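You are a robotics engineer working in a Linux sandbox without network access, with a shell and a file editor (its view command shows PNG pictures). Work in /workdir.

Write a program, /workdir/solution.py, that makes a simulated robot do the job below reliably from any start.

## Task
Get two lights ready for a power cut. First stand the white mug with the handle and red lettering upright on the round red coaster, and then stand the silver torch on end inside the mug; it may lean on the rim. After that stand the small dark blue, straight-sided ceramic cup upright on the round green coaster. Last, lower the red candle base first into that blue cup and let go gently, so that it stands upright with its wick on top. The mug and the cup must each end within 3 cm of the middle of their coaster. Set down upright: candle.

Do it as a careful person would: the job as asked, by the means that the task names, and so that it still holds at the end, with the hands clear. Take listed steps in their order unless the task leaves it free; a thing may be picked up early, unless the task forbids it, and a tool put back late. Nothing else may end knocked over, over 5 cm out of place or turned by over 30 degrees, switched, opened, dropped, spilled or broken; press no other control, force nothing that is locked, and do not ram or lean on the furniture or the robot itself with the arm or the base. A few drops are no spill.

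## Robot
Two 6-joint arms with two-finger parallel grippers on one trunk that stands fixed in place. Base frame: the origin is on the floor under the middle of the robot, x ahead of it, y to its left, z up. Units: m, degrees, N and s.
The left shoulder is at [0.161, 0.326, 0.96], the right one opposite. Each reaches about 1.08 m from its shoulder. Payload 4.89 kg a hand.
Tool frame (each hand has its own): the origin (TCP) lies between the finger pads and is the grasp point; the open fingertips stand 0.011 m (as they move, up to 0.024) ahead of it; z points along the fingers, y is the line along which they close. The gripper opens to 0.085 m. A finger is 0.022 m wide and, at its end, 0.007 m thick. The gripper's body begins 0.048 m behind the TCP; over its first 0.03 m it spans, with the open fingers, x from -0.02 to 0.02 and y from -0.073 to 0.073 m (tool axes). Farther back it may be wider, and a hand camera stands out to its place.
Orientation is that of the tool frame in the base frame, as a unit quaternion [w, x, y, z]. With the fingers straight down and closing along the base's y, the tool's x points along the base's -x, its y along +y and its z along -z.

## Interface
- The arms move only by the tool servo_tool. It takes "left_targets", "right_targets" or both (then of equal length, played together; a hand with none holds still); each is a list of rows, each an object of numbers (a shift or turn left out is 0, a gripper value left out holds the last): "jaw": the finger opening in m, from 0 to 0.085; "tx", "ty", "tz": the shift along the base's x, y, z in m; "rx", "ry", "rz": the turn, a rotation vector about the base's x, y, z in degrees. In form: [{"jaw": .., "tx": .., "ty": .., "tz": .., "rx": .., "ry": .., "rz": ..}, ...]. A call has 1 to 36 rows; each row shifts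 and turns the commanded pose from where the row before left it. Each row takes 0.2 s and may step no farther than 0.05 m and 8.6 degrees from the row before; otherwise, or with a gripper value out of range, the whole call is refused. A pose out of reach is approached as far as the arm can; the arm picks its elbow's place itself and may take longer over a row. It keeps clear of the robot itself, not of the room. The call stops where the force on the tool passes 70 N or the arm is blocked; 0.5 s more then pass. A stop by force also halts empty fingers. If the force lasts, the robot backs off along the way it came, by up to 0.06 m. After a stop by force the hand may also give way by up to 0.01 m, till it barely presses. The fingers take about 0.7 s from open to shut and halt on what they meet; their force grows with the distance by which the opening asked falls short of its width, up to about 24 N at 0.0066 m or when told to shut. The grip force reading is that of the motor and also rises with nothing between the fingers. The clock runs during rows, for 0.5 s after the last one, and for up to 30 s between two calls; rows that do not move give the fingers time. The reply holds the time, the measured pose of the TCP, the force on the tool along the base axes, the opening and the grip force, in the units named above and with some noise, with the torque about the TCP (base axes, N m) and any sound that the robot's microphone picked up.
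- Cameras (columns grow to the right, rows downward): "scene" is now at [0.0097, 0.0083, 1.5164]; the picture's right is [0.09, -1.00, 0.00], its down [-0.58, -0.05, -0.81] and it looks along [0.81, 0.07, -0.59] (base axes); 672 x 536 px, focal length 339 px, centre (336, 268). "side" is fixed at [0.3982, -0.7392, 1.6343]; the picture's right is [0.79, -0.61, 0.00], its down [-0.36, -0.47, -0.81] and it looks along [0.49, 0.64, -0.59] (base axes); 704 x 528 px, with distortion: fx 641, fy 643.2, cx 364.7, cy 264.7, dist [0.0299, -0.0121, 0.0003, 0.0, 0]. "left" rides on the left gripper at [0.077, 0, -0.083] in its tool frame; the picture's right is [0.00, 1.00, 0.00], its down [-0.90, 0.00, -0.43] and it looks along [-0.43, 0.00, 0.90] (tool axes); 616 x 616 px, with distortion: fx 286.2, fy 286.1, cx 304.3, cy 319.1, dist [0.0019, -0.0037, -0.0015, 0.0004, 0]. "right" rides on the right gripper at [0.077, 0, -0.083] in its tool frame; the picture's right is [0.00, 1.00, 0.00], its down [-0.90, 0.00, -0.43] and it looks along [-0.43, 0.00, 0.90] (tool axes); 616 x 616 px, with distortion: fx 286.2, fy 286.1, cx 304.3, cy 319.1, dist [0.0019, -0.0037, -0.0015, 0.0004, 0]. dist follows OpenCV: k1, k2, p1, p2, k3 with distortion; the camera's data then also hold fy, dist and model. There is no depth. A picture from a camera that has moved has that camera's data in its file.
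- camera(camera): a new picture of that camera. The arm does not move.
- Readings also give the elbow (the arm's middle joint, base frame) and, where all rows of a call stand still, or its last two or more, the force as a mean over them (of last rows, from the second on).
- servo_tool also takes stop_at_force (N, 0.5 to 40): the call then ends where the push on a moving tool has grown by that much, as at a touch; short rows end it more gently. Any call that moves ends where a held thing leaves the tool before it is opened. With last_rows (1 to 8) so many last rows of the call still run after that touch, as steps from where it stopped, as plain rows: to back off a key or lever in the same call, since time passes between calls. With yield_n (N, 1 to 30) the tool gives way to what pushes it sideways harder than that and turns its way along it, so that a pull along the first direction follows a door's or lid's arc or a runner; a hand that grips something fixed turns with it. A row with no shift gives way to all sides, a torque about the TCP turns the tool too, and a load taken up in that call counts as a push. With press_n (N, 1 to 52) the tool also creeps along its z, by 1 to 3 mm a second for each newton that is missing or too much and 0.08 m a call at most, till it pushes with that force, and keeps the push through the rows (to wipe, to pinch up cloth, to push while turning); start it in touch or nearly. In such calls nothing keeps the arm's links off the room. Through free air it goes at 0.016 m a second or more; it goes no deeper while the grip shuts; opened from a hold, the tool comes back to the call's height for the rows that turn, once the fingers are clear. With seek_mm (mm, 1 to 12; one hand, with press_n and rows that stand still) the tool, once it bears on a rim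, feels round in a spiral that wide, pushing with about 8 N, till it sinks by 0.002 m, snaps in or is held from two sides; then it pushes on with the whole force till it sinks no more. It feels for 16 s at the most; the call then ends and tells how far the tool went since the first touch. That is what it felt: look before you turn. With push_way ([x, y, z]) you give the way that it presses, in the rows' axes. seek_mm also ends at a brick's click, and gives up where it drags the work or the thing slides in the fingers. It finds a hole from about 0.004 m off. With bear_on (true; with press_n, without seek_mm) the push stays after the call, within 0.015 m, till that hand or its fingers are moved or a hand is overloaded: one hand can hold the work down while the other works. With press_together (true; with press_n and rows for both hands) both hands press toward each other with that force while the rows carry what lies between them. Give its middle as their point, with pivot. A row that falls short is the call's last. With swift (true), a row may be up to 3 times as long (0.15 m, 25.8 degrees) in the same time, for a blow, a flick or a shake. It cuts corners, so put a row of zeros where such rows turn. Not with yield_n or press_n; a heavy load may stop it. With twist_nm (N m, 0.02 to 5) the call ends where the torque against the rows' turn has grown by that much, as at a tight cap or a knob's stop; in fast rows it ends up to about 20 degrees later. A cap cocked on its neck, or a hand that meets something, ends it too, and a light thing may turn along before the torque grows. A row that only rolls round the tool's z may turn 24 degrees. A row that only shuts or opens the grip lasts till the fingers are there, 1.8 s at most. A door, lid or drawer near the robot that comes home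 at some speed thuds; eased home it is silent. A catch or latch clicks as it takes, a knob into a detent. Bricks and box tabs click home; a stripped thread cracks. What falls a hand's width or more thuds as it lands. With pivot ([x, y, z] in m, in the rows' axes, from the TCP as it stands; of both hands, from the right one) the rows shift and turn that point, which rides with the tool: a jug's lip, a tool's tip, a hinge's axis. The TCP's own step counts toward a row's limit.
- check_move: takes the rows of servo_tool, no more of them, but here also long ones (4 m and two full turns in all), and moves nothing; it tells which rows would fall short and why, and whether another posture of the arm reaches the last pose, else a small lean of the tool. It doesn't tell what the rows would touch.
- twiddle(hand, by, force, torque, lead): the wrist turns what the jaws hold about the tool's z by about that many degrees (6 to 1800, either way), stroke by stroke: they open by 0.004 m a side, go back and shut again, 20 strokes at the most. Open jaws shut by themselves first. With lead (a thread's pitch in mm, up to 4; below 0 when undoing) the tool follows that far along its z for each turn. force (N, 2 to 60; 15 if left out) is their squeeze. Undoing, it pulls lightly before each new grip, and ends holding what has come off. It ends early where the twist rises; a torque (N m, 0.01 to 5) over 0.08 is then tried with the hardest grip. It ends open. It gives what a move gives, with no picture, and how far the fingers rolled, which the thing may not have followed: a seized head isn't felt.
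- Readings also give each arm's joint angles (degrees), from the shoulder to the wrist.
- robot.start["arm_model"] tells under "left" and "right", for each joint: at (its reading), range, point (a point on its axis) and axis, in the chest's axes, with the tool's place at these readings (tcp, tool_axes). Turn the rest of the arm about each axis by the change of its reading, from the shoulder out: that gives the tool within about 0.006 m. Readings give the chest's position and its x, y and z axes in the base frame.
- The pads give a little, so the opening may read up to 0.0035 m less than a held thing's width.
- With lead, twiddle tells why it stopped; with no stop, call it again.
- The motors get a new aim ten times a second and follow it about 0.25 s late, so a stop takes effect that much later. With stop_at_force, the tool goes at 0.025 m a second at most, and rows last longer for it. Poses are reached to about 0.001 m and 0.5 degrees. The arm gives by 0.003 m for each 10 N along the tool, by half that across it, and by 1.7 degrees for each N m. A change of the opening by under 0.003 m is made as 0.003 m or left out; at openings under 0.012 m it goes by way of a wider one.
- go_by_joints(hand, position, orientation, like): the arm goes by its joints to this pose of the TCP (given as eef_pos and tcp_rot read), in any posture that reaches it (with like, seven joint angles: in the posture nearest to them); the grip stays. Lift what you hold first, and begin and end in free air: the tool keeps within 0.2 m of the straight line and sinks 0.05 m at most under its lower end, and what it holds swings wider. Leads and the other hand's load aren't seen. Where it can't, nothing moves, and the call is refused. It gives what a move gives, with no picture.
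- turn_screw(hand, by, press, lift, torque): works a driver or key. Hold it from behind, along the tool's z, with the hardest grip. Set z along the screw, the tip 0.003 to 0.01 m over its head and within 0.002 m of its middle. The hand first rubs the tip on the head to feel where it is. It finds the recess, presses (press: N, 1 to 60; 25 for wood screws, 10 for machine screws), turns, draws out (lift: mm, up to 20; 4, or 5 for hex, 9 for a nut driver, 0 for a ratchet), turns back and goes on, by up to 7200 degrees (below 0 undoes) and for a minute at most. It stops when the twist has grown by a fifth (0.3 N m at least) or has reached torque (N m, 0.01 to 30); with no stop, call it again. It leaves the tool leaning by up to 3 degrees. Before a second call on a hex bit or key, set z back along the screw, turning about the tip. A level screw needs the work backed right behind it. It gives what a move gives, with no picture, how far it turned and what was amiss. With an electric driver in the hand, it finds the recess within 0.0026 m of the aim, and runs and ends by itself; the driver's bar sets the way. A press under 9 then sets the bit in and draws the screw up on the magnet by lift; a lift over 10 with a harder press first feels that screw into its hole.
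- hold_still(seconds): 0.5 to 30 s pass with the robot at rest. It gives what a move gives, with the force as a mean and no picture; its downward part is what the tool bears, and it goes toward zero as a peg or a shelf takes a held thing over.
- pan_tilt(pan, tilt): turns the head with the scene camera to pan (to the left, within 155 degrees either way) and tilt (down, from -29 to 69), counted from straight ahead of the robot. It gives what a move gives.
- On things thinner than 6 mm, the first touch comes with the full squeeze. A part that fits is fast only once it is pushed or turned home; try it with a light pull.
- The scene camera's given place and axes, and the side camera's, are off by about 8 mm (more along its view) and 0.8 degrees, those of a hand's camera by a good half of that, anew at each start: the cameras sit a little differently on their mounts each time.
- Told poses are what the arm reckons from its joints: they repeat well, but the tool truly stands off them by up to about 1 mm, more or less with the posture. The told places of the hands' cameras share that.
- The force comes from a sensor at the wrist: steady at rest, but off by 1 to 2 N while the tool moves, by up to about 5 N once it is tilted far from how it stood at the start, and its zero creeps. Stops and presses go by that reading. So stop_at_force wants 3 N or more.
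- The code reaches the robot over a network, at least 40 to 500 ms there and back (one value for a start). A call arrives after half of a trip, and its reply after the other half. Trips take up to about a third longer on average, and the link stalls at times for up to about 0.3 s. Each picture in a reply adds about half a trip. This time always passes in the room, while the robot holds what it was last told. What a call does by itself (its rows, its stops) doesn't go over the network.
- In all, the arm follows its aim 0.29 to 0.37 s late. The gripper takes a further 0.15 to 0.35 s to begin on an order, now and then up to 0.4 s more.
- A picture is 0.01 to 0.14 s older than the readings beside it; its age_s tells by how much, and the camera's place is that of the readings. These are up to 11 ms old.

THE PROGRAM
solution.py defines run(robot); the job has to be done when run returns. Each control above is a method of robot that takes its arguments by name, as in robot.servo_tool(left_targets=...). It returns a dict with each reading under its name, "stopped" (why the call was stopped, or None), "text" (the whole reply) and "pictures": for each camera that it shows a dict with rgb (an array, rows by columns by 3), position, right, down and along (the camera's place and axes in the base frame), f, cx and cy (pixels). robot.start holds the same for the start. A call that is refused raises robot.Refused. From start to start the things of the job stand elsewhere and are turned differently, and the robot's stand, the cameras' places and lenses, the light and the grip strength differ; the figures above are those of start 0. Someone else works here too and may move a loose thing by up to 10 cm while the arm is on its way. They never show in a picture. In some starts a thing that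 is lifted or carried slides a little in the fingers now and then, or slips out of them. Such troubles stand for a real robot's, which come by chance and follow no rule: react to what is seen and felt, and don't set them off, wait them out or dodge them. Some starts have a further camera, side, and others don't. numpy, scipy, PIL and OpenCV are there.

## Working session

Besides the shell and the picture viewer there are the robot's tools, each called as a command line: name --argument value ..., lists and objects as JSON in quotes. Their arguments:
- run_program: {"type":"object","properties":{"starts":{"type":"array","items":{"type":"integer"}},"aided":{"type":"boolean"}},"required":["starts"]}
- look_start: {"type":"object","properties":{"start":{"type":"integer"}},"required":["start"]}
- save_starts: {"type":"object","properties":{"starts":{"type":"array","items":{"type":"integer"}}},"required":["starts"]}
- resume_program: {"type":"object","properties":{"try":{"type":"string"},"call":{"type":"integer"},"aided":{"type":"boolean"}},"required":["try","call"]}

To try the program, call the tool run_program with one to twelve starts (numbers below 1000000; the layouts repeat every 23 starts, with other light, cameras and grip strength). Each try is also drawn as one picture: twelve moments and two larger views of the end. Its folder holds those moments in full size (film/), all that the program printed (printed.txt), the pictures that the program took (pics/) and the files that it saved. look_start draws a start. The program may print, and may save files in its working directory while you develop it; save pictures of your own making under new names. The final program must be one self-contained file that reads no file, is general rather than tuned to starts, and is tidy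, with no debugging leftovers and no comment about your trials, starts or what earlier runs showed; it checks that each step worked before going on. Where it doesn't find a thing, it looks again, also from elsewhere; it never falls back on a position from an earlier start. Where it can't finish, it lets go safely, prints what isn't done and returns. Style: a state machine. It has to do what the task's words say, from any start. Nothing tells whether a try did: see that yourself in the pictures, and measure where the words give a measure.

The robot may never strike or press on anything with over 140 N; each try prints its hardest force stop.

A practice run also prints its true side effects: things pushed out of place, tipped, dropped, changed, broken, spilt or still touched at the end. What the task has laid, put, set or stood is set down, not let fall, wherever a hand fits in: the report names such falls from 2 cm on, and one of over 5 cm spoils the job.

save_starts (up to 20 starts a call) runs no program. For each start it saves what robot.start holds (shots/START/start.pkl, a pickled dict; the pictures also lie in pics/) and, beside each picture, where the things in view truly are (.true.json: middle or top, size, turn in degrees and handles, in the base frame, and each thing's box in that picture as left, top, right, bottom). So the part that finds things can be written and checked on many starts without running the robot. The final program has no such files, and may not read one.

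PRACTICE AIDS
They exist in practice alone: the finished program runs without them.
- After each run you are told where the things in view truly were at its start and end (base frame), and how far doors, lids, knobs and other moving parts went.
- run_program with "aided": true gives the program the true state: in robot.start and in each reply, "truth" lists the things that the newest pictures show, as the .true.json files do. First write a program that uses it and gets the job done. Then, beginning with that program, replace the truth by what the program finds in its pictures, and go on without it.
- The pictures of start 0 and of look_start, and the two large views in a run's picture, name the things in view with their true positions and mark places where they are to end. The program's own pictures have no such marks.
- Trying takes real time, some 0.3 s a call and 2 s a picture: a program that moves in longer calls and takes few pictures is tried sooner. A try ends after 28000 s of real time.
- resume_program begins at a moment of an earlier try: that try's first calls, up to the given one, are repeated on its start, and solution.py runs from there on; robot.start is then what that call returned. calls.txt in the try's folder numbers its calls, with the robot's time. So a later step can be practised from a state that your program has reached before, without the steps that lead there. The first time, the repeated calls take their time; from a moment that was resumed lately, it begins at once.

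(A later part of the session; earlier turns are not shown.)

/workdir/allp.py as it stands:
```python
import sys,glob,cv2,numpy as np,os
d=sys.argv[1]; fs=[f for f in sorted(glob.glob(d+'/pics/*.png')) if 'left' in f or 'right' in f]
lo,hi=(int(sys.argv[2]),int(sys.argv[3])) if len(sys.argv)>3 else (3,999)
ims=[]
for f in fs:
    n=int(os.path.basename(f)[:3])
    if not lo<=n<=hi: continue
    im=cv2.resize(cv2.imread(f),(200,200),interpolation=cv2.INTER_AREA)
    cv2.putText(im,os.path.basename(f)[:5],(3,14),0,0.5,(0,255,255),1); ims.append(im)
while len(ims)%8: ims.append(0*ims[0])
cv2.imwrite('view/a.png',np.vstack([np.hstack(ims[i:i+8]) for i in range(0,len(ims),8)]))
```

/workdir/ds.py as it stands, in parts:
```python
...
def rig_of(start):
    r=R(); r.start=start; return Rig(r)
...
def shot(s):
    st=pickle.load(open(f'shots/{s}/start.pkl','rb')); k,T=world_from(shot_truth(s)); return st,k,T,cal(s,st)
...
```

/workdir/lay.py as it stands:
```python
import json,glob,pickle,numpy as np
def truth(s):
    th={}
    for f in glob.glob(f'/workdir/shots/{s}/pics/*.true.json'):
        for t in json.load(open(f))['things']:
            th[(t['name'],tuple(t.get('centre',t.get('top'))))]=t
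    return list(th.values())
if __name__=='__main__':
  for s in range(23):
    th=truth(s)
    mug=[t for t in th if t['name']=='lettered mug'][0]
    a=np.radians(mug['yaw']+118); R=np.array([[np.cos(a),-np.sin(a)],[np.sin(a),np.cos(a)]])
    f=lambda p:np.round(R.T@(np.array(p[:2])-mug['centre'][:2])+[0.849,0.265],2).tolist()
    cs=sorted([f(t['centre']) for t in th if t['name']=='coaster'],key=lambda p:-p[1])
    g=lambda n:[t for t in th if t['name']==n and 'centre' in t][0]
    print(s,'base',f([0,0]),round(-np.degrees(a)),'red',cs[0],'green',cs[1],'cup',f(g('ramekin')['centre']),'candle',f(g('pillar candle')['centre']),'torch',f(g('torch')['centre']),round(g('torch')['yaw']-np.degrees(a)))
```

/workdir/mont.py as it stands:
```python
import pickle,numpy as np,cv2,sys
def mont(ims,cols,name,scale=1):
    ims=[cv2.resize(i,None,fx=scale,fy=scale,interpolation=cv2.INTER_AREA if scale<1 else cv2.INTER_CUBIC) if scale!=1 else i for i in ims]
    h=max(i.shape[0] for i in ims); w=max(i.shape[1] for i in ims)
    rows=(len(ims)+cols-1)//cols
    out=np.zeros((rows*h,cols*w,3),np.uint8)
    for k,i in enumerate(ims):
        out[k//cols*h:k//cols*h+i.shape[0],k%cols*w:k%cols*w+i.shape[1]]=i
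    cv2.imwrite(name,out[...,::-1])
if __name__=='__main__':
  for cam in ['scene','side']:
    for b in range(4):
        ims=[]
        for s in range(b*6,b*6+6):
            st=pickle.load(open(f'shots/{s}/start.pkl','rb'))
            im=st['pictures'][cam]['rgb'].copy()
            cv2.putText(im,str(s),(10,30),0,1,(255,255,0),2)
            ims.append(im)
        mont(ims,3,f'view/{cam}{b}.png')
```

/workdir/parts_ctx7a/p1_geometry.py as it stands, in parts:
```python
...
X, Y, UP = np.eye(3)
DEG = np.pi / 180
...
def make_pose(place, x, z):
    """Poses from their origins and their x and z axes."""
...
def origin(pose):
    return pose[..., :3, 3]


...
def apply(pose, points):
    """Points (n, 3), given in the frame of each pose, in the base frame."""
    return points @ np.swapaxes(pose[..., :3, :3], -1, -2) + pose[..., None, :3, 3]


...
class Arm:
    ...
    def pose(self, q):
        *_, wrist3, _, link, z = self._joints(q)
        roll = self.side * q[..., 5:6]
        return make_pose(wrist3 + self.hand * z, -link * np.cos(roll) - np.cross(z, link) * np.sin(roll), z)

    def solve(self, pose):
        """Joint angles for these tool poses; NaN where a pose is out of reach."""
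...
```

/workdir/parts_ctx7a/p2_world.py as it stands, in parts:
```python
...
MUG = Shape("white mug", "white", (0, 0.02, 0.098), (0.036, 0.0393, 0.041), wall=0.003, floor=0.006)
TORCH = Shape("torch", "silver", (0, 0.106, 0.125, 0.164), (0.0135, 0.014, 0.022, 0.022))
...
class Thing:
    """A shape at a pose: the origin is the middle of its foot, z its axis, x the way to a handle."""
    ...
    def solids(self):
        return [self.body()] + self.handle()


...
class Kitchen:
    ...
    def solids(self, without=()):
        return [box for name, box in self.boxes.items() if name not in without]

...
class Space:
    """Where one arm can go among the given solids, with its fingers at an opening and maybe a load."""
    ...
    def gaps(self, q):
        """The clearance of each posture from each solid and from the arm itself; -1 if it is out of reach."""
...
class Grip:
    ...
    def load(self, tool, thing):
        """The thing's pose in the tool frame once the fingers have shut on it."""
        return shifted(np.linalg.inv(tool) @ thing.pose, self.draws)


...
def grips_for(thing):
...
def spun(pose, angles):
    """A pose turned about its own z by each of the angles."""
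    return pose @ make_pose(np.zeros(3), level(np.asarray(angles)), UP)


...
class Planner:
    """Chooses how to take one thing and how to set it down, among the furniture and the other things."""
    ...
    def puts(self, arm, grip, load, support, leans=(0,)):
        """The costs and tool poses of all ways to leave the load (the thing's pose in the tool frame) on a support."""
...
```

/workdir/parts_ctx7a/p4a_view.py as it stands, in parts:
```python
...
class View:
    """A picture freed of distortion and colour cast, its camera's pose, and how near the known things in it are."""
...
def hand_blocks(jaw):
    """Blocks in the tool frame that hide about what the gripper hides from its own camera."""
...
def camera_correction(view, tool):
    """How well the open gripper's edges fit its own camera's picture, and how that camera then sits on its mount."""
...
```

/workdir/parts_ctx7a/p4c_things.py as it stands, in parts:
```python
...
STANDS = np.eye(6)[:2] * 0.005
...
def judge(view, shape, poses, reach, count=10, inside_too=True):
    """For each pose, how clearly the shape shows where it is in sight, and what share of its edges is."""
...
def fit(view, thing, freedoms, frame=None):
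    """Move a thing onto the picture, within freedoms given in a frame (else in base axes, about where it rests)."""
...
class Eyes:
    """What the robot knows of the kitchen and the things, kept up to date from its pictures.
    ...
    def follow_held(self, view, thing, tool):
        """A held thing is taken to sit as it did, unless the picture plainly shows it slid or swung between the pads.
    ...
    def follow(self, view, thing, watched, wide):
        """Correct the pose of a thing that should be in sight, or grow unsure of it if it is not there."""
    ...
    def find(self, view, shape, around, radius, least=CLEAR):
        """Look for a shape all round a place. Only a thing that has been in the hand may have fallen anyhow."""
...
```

View /workdir/view/e.png

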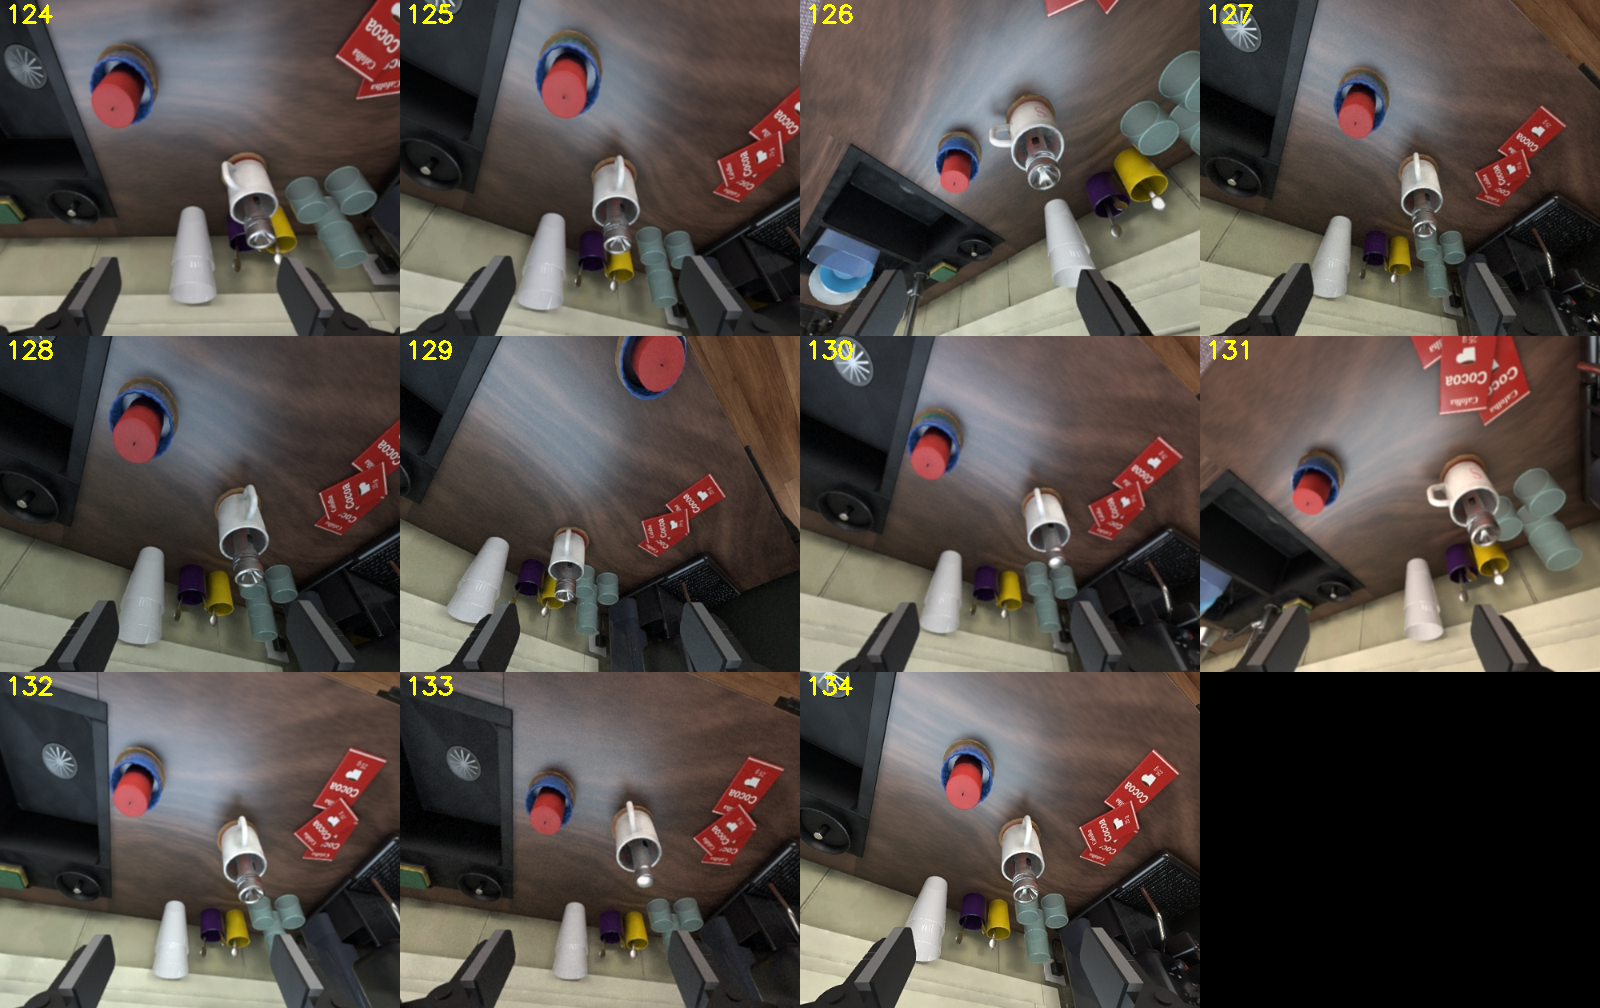

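View /workdir/view/b.png

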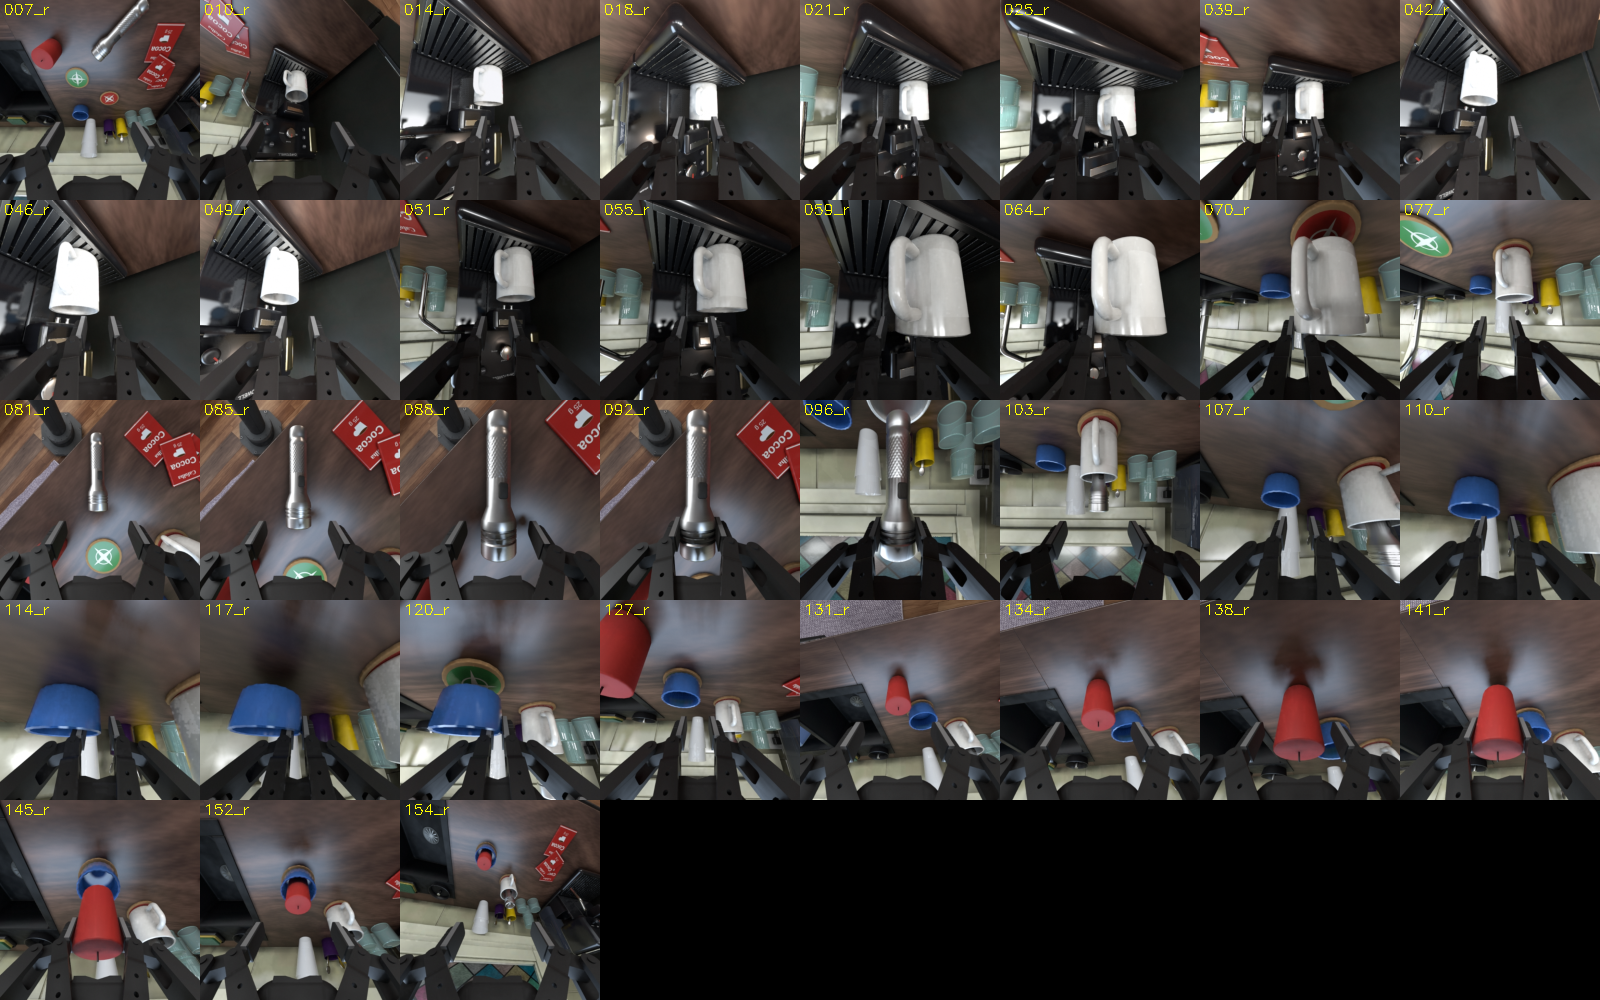

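View /workdir/view/c.png

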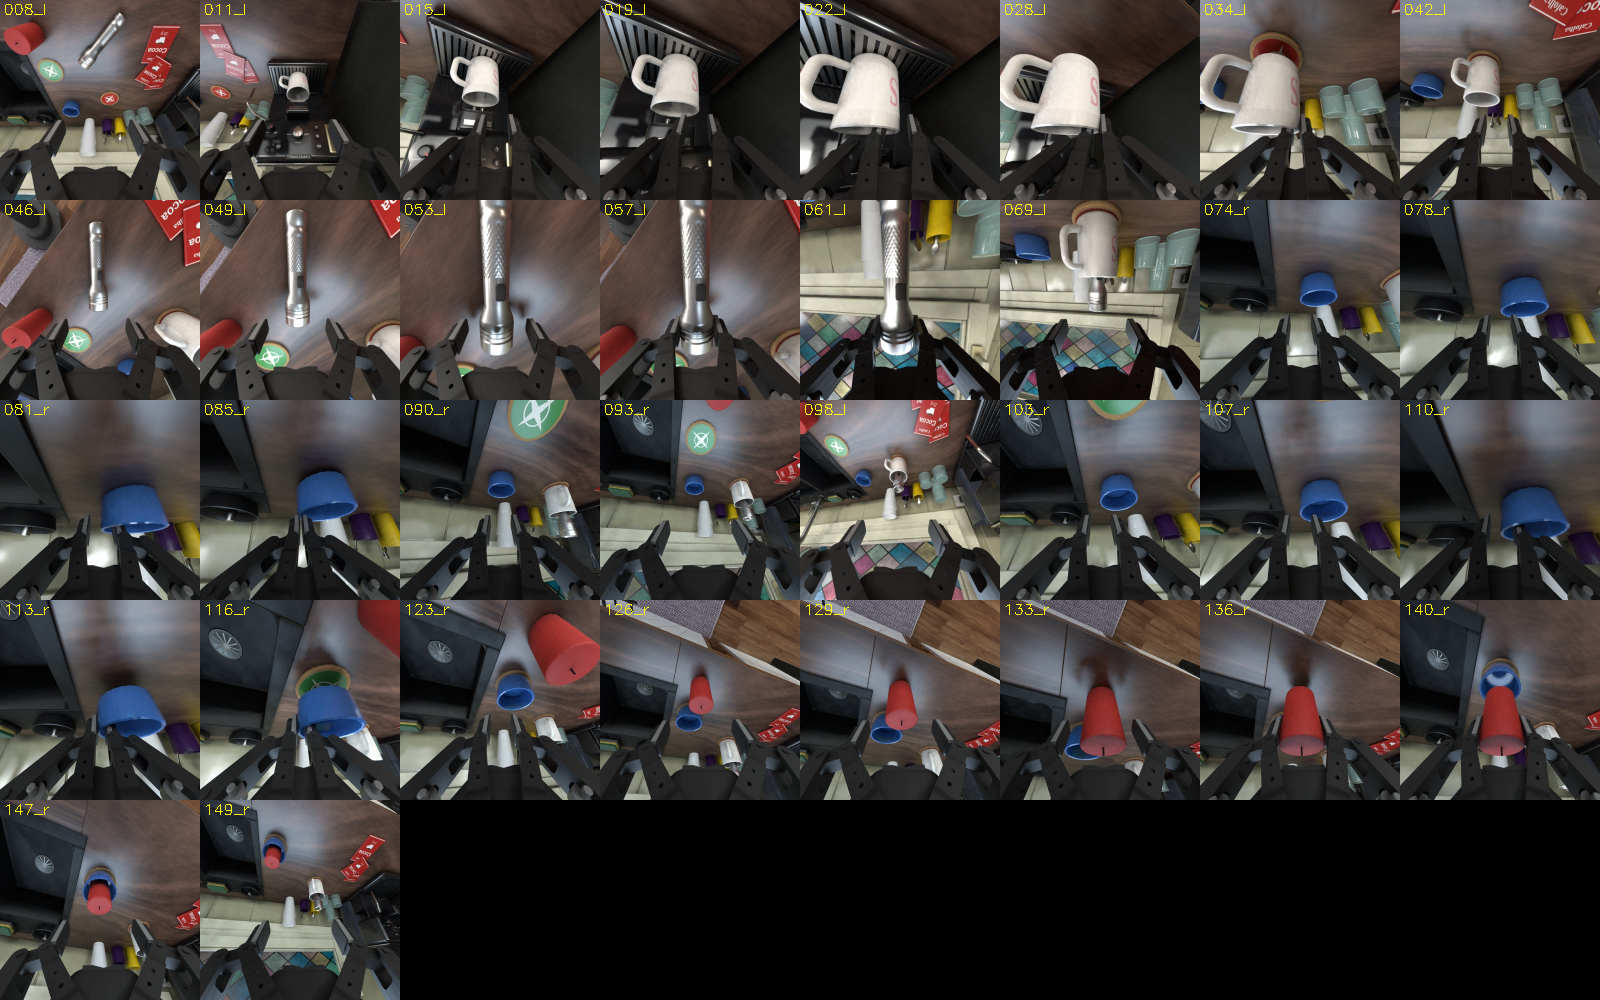

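View /workdir/view/d.png

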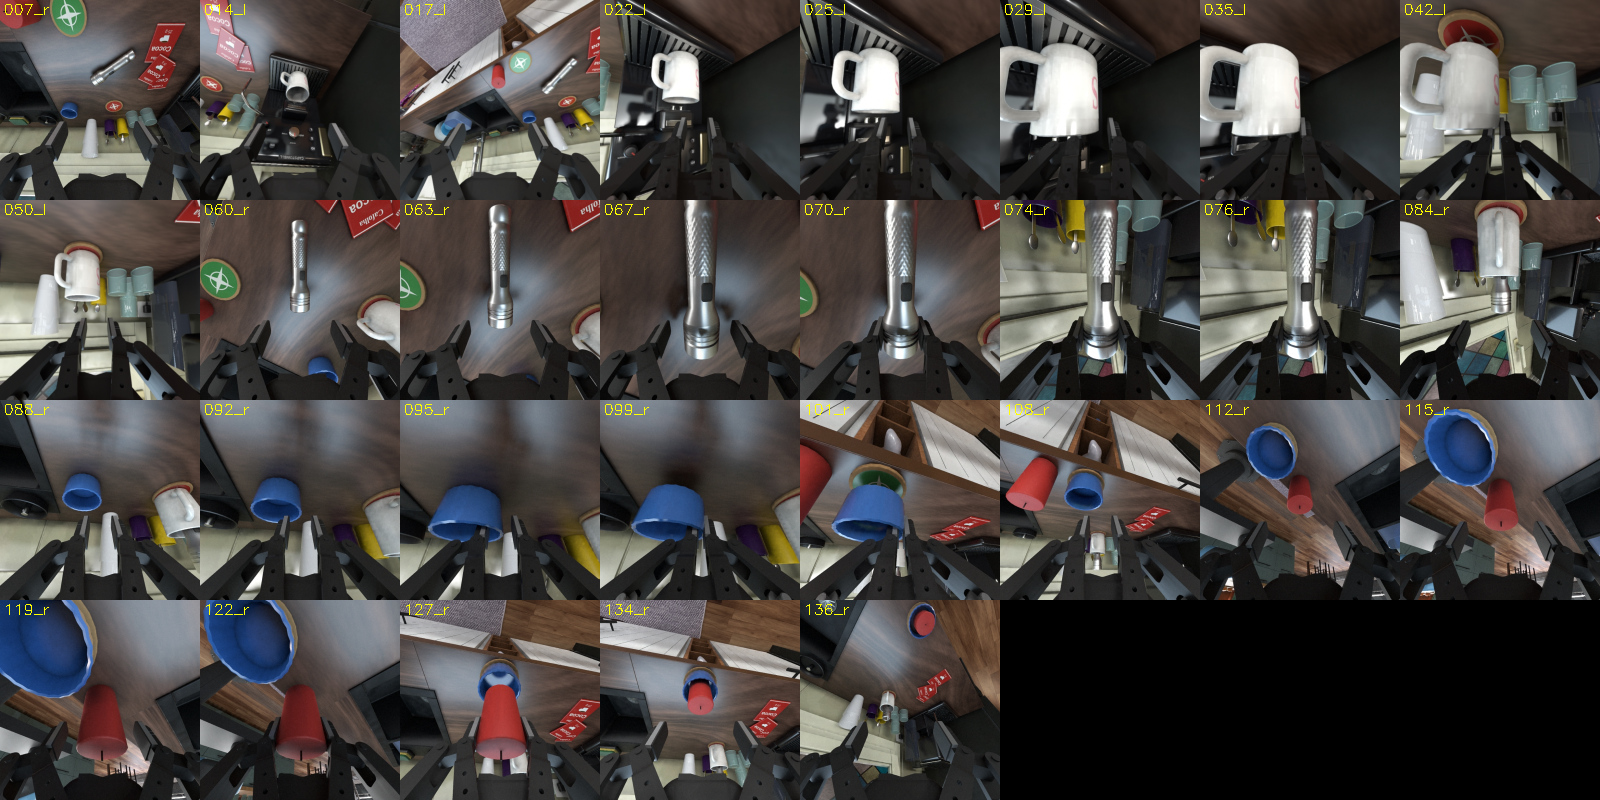

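```bash
cd /workdir && python allp.py runs/022_start113 && cp view/a.png view/b.png && python allp.py runs/022_start122 && cp view/a.png view/c.png && python allp.py runs/023_start132 && cp view/a.png view/d.png; cmp solution.py runs/023_start134/solution.py && cmp solution.py runs/022_start112/solution.py && echo same
```

```text
same
```

View /workdir/view/b.png

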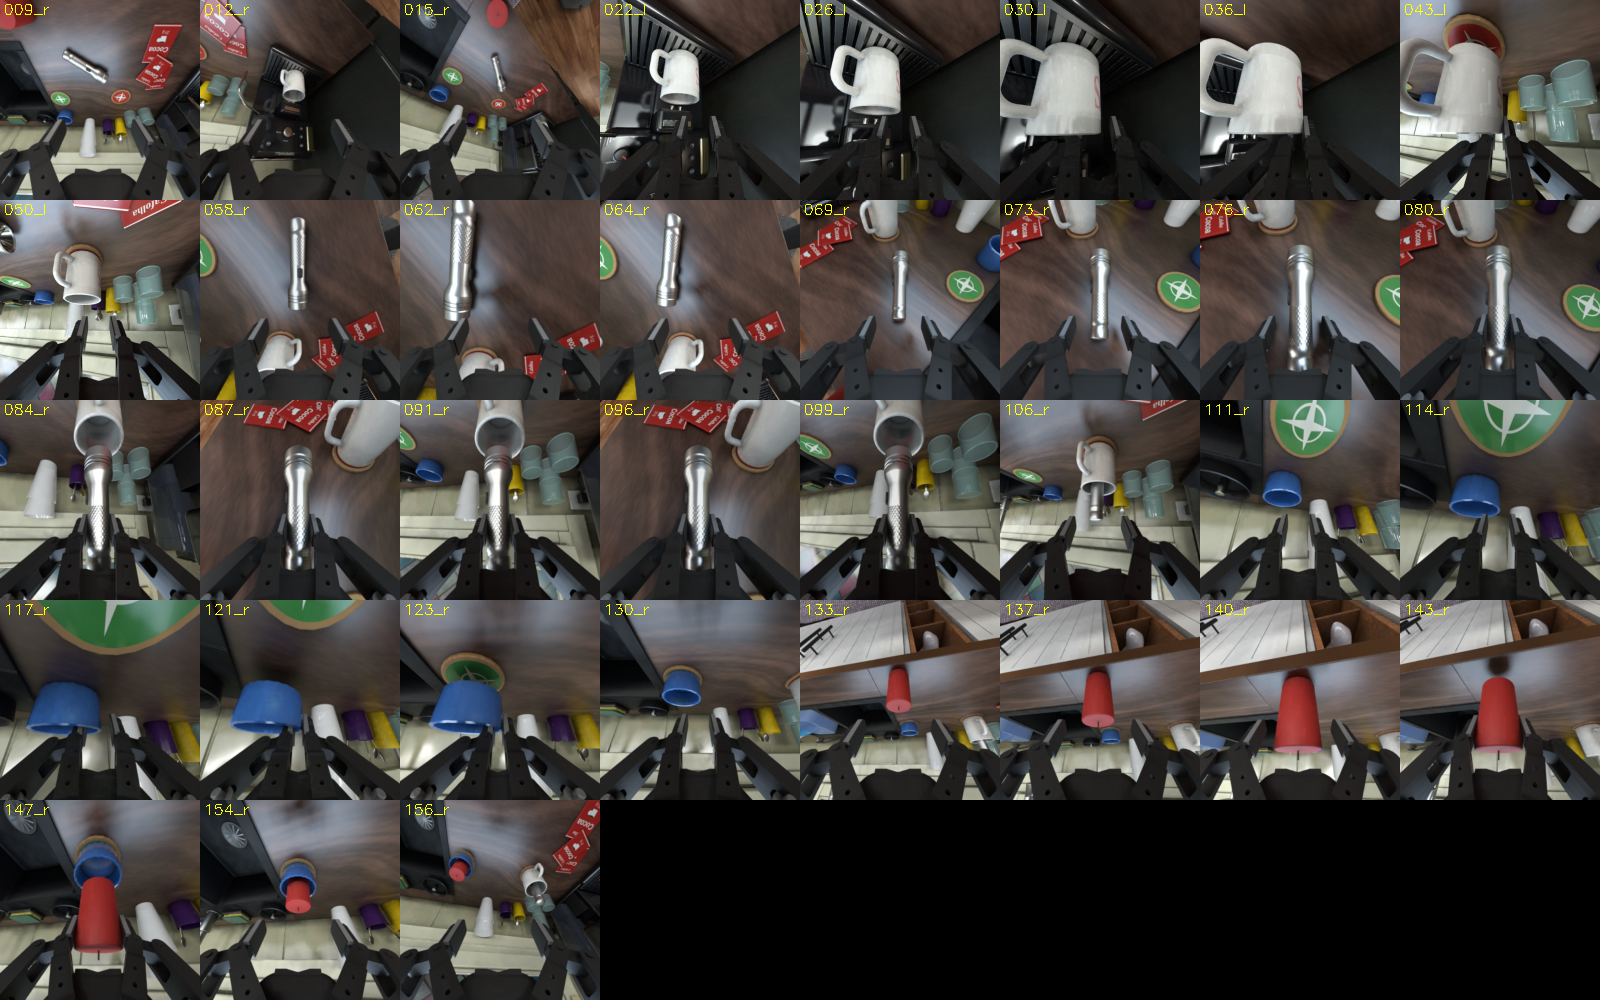

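View /workdir/view/c.png

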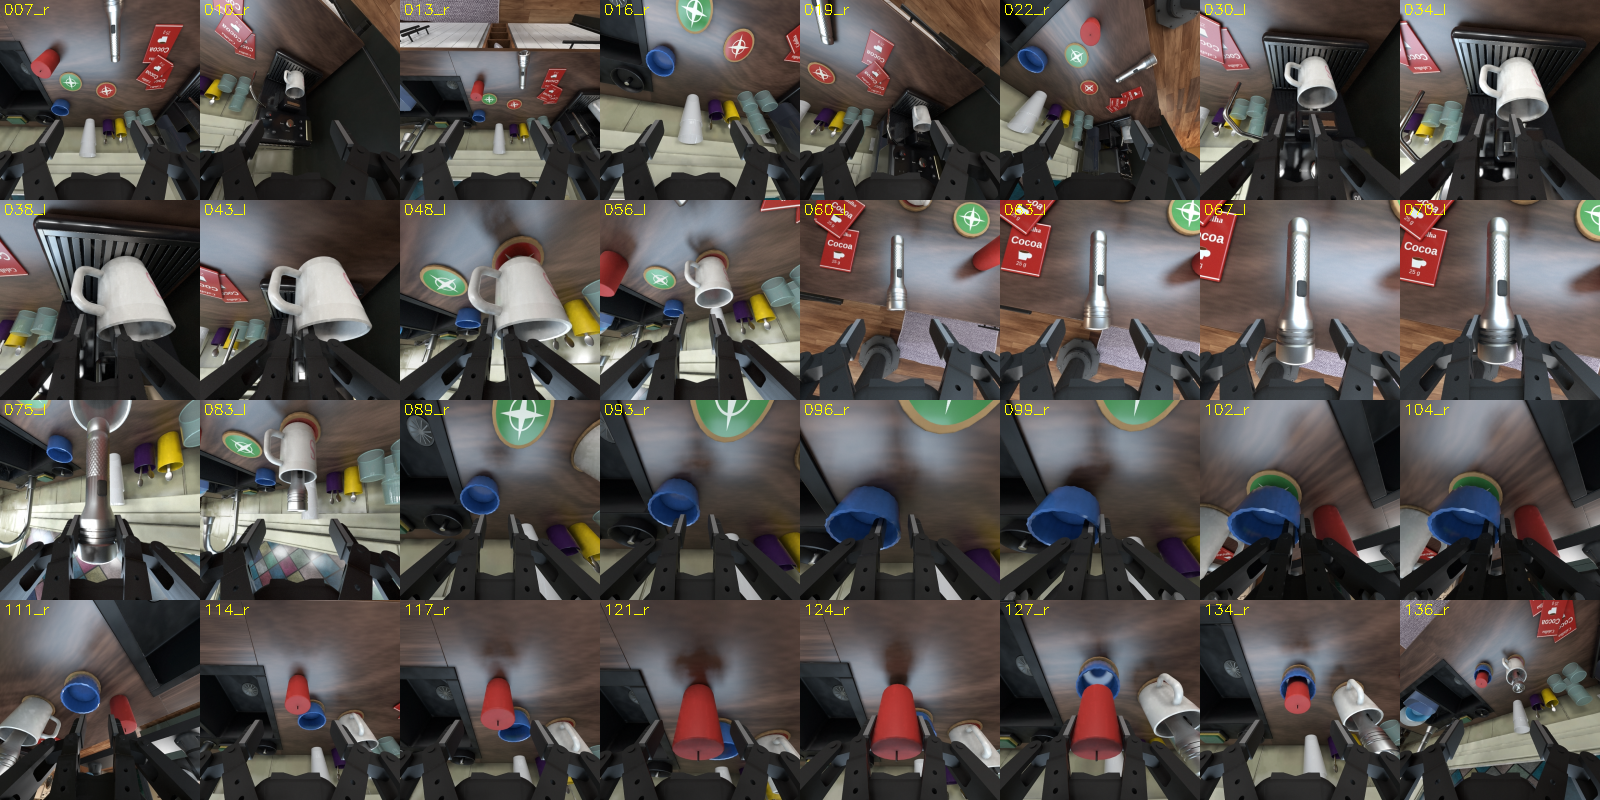

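View /workdir/view/d.png

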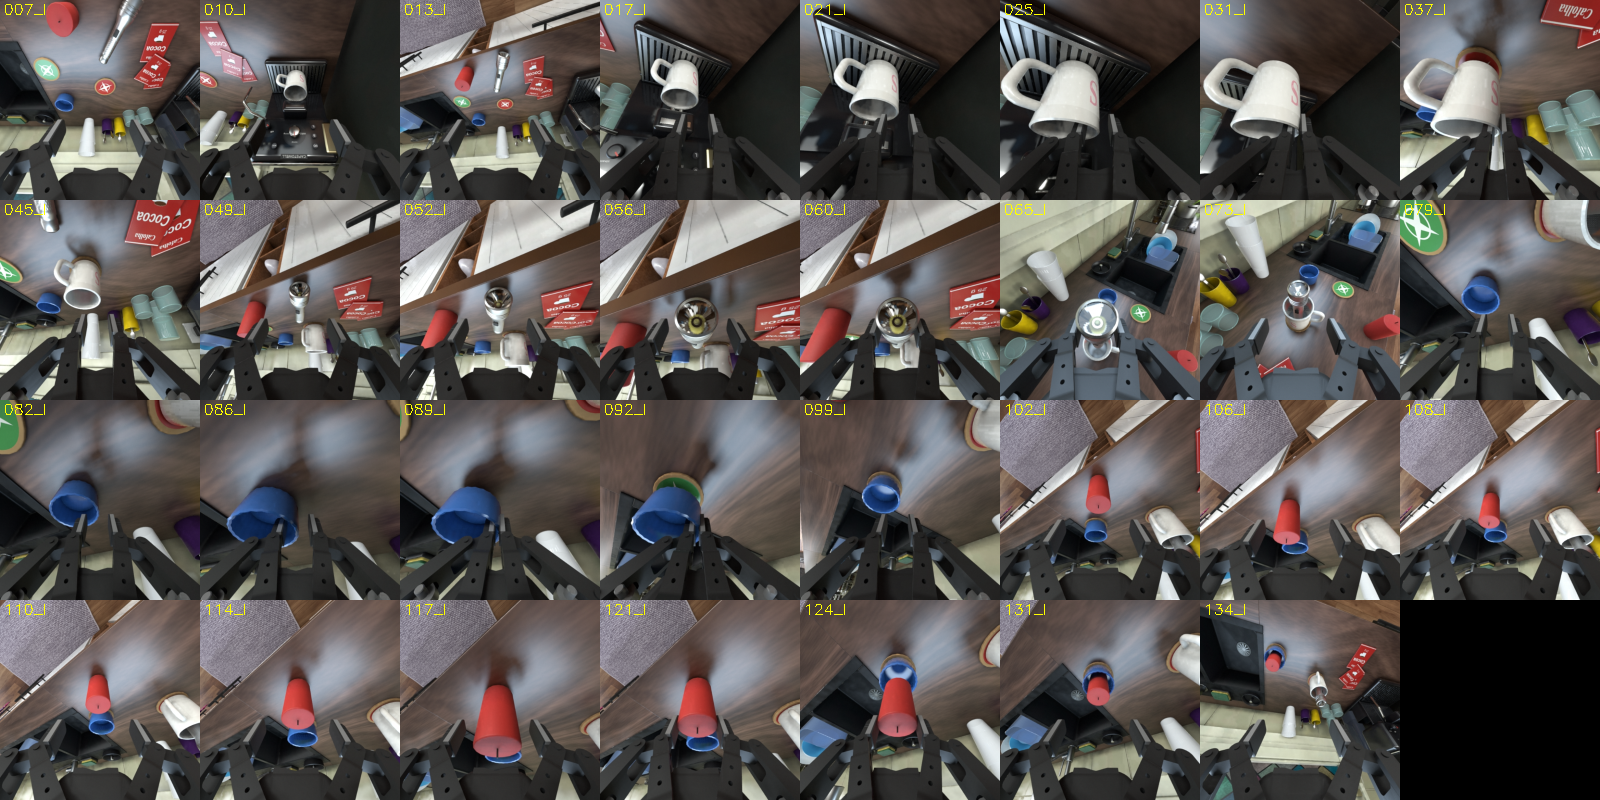

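```bash
cd /workdir && cat ds.py | head -50; cat runs/022_start113/pics/084_right.json; sed -n 60,85p runs/022_start113/calls.txt | tr '\n' ';'; ls runs/022_start113/pics | head -12 | tr '\n' ' '
```

```text
# dataset helpers
import glob,os
exec(''.join(open(f).read() for f in sorted(glob.glob('/workdir/parts/p[1-4]*.py'))))
exec(open('/workdir/truthworld.py').read())
import pickle,time,sys
from mont import mont
from lay import truth as shot_truth
np.set_printoptions(precision=2,suppress=True,linewidth=170)
class R: pass
def rig_of(start):
    r=R(); r.start=start; return Rig(r)
_CAL=pickle.load(open('cal.pkl','rb')) if os.path.exists('cal.pkl') else {}
def cal(s,start):
    if s not in _CAL:
        rig=rig_of(start); _CAL[s]={a.name:camera_correction(View(start['pictures'][a.name]),rig.pose(a)) for a in rig.arms}
        pickle.dump(_CAL,open('cal.pkl','wb'))
    return {h:[x for x in c if np.ndim(x)==2][0] for h,c in _CAL[s].items()}
def shot(s):
    st=pickle.load(open(f'shots/{s}/start.pkl','rb')); k,T=world_from(shot_truth(s)); return st,k,T,cal(s,st)
def run_data(d):
    L=pickle.load(open(d+'/log.pkl','rb')); st=L['start']; s=int(d.split('start')[-1]); k,T0=world_from(st['truth']); C=cal(s,st); T=dict(T0)
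    for e in L['log']:
        e['file']=sorted(glob.glob(f"{d}/pics/*_{e['cam']}.png"))[e['index']]
        T=dict(T); T.update(things_from(e['truth'],k,T,T0)); e['T']=T; e['k']=k; e['corr']=C.get(e['cam'],np.eye(4)); e['start']=st; e['s']=s
    return L['log']
def pic(e): return dict(e['camera'],rgb=cv2.imread(e['file'])[...,::-1].copy())
RUNS=sorted(glob.glob('runs/00[78]_start*'))
{"position": [0.8342, -0.0973, 1.1588], "right": [-0.1677, 0.9859, -0.003], "down": [0.2812, 0.0508, 0.9583], "along": [0.9448, 0.1599, -0.2858], "f": 286.2, "cx": 304.3, "cy": 319.1, "fy": 286.1, "dist": [0.0019, -0.0037, -0.0015, 0.0004, 0], "model": "radial", "age_s": 0.048}60 228.0 s servo_tool;61 228.3 s camera;62 236.8 s servo_tool;63 241.4 s servo_tool;64 241.7 s camera;65 247.4 s servo_tool;66 252.7 s servo_tool;67 253.0 s camera;68 261.2 s servo_tool;69 263.8 s servo_tool;70 264.1 s camera;71 269.8 s servo_tool;72 273.1 s servo_tool;73 276.5 s servo_tool;74 276.8 s camera;75 284.5 s servo_tool;76 287.1 s servo_tool;77 287.4 s camera;78 296.4 s servo_tool;79 298.6 s servo_tool;80 300.2 s servo_tool;81 301.8 s servo_tool;82 307.4 s servo_tool;83 307.7 s camera;84 311.9 s servo_tool;85 315.4 s servo_tool;000_left.json 000_left.png 000_right.json 000_right.png 000_scene.json 000_scene.png 000_side.json 000_side.png 001_left.json 001_left.png 002_right.json 002_right.png 
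```

```bash
cd /workdir && cat > t_113.py <<'E'
exec(open('ds.py').read())
import json
d='runs/022_start113/pics/'
def P(n):
    c=json.load(open(d+n+'.json')); return dict(c,rgb=cv2.imread(d+n+'.png')[...,::-1].copy())
st=pickle.load(open('shots/21/start.pkl','rb')); rig=rig_of(st); arm=rig.arms[1]
p0=st['pictures']['right']; cam_in_tool=np.linalg.inv(rig.pose(arm))@View(p0).pose
def tool(p): return View(p).pose@np.linalg.inv(cam_in_tool)
p=P('002_right'); corr=camera_correction(View(p),tool(p)); print(corr[0])
mug=Thing(MUG,spun(make_pose(np.array([0.951,-0.078,0.917]),X,UP),np.array(-172*DEG)))
for n in ['080','084','087','091','096','099','106']:
    p=P(n+'_right'); T=tool(p); v=View(p,corr[1],apply(T,hand_blocks(0.028)))
    torch=Thing(TORCH,np.eye(4))
    s=fit(v,mug,STANDS)
    raw=judge(v,MUG,s.thing.pose[None],0.002,inside_too=False)
    print(n,'clear %.2f raw %.2f sight %.2f'%(s.clear,raw[0][0],s.in_sight),1000*(s.thing.foot-mug.foot),'q',arm.solve(T)/DEG, 'tilt',np.degrees(np.arccos(-T[2,2])).round())
E
python t_113.py
```

```text
0.47963515
080 clear 0.95 raw 0.95 sight 0.48 [0.22 0.13 0.  ] q [-12.02  31.4   96.55 156.69  51.99 131.97] tilt 46.0
084 clear 0.82 raw 0.82 sight 0.83 [2.19 1.21 0.  ] q [ 13.86  45.91  45.23 138.9   93.35   2.78] tilt 48.0
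087 clear 0.97 raw 0.97 sight 0.46 [0.31 0.75 0.  ] q [-9.34 52.72 44.9  80.18 49.99 62.97] tilt 43.0
091 clear 0.81 raw 0.85 sight 0.83 [1.49 0.66 0.  ] q [ 18.44  52.14  33.24 128.38 111.27  19.2 ] tilt 47.0
096 clear 0.94 raw 0.94 sight 0.47 [0.06 0.9  0.  ] q [-9.55 52.54 45.79 80.7  49.21 62.3 ] tilt 44.0
099 clear 0.47 raw 0.78 sight 0.80 [ 2.79 -0.2   0.  ] q [ 20.85  55.7   27.26 124.05 120.97  28.89] tilt 50.0
106 clear 0.81 raw 0.81 sight 1.00 [1.27 1.26 0.  ] q [ 24.6   45.77  51.83 135.73 123.01  32.63] tilt 49.0
```

```bash
cd /workdir && cat >> t_113.py <<'E'
print('---')
st21,k,T0,_=shot(21)
eyes=Eyes(rig); eyes.kitchen=k; eyes.things.update({s:t for s,t in T0.items()}); eyes.things[MUG]=mug
for s in eyes.things: eyes.doubts[s]=0.002
del eyes.things[TORCH]
for n in ['069','073','076']:
    p=P(n+'_right'); T=tool(p); v=View(p,corr[1],apply(T,hand_blocks(0.063)))
    if TORCH not in eyes.things: eyes.find(v,TORCH,origin(T)*(1,1,0)+UP*0.92,0.2)
    else: eyes.follow(v,eyes.things[TORCH],True,False)
    print(n,eyes.things[TORCH].middle*1000,eyes.things[TORCH].axis)
load=np.linalg.inv(T)@eyes.things[TORCH].pose
grip=[g for g in grips_for(eyes.things[TORCH]) if abs(g.pose[2,3]-0.045)<0.002][0]
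print('tcp in torch',1000*np.linalg.inv(load)[:3,3])
for n in ['080','084','087','091','096','099']:
    p=P(n+'_right'); T=tool(p); v=View(p,corr[1],apply(T,hand_blocks(0.028)))
    eyes.things[TORCH]=Thing(TORCH,T@load); eyes.follow_held(v,eyes.things[TORCH],T); load=np.linalg.inv(T)@eyes.things[TORCH].pose
    pl=Planner(k,eyes.things,TORCH); costs,puts=pl.puts(arm,grip,load,mug,np.array([0,-10,10])*DEG)
    b=costs.argmin(); sp=Space(arm,pl.solids,grip.approach_jaw); g=sp.gaps(arm.solve(puts[b][None]))[0]
    print(n,'tcp in torch',1000*np.linalg.inv(load)[:3,3],'axis in tool',load[:3,2],'finite',np.isfinite(costs).sum(),'min %.2f'%costs.min(),'gap %.1f'%(1000*g.min()),g.argmin(),len(k.solids()))
E
python t_113.py | sed -n '/---/,$p'
```

```text
---Traceback (most recent call last):
  File "/workdir/t_113.py", line 26, in <module>
    print(n,eyes.things[TORCH].middle*1000,eyes.things[TORCH].axis)
            ~~~~~~~~~~~^^^^^^^
KeyError: Shape(name='torch', colour='silver', heights=(0, 0.106, 0.125, 0.164), radii=(0.0135, 0.014, 0.022, 0.022), wall=0.0, floor=0.0)
```

```bash
cd /workdir && sed -i 's/eyes.find(v,TORCH,origin(T)\*(1,1,0)+UP\*0.92,0.2)/print(eyes.find(v,TORCH,origin(T)*(1,1,0)+UP*0.92,0.3,0.5),origin(T),origin(k.frame))/' t_113.py && python t_113.py 2>&1| sed -n '/---/,$p'
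```

```text
---
True [ 0.76 -0.35  1.  ] [0.62 0.45 0.91]
069 [ 837.13 -265.45  929.54] [0.69 0.72 0.08]
073 [ 837.48 -265.79  929.54] [0.69 0.72 0.08]
076 [ 837.62 -266.05  929.54] [0.69 0.72 0.08]
tcp in torch [ 1.15  6.32 47.39]
080 tcp in torch [ 1.38  6.94 48.48] axis in tool [ 0.74 -0.01  0.68] finite 29 min 0.65 gap 5.4 21 21
084 tcp in torch [ 1.36  6.54 49.25] axis in tool [ 0.74 -0.02  0.68] finite 28 min 0.91 gap 4.3 21 21
087 tcp in torch [ 0.39  7.34 47.22] axis in tool [ 0.74 -0.01  0.68] finite 27 min 0.45 gap 6.6 21 21
091 tcp in torch [ 1.63  3.49 49.94] axis in tool [ 0.72 -0.02  0.69] finite 25 min 1.11 gap 3.6 21 21
096 tcp in torch [ 2.03  4.07 50.3 ] axis in tool [ 0.73 -0.02  0.68] finite 10 min 1.29 gap 3.0 21 21
099 tcp in torch [ 1.77  4.43 48.68] axis in tool [ 0.72 -0.02  0.69] finite 25 min 0.84 gap 4.6 21 21
```

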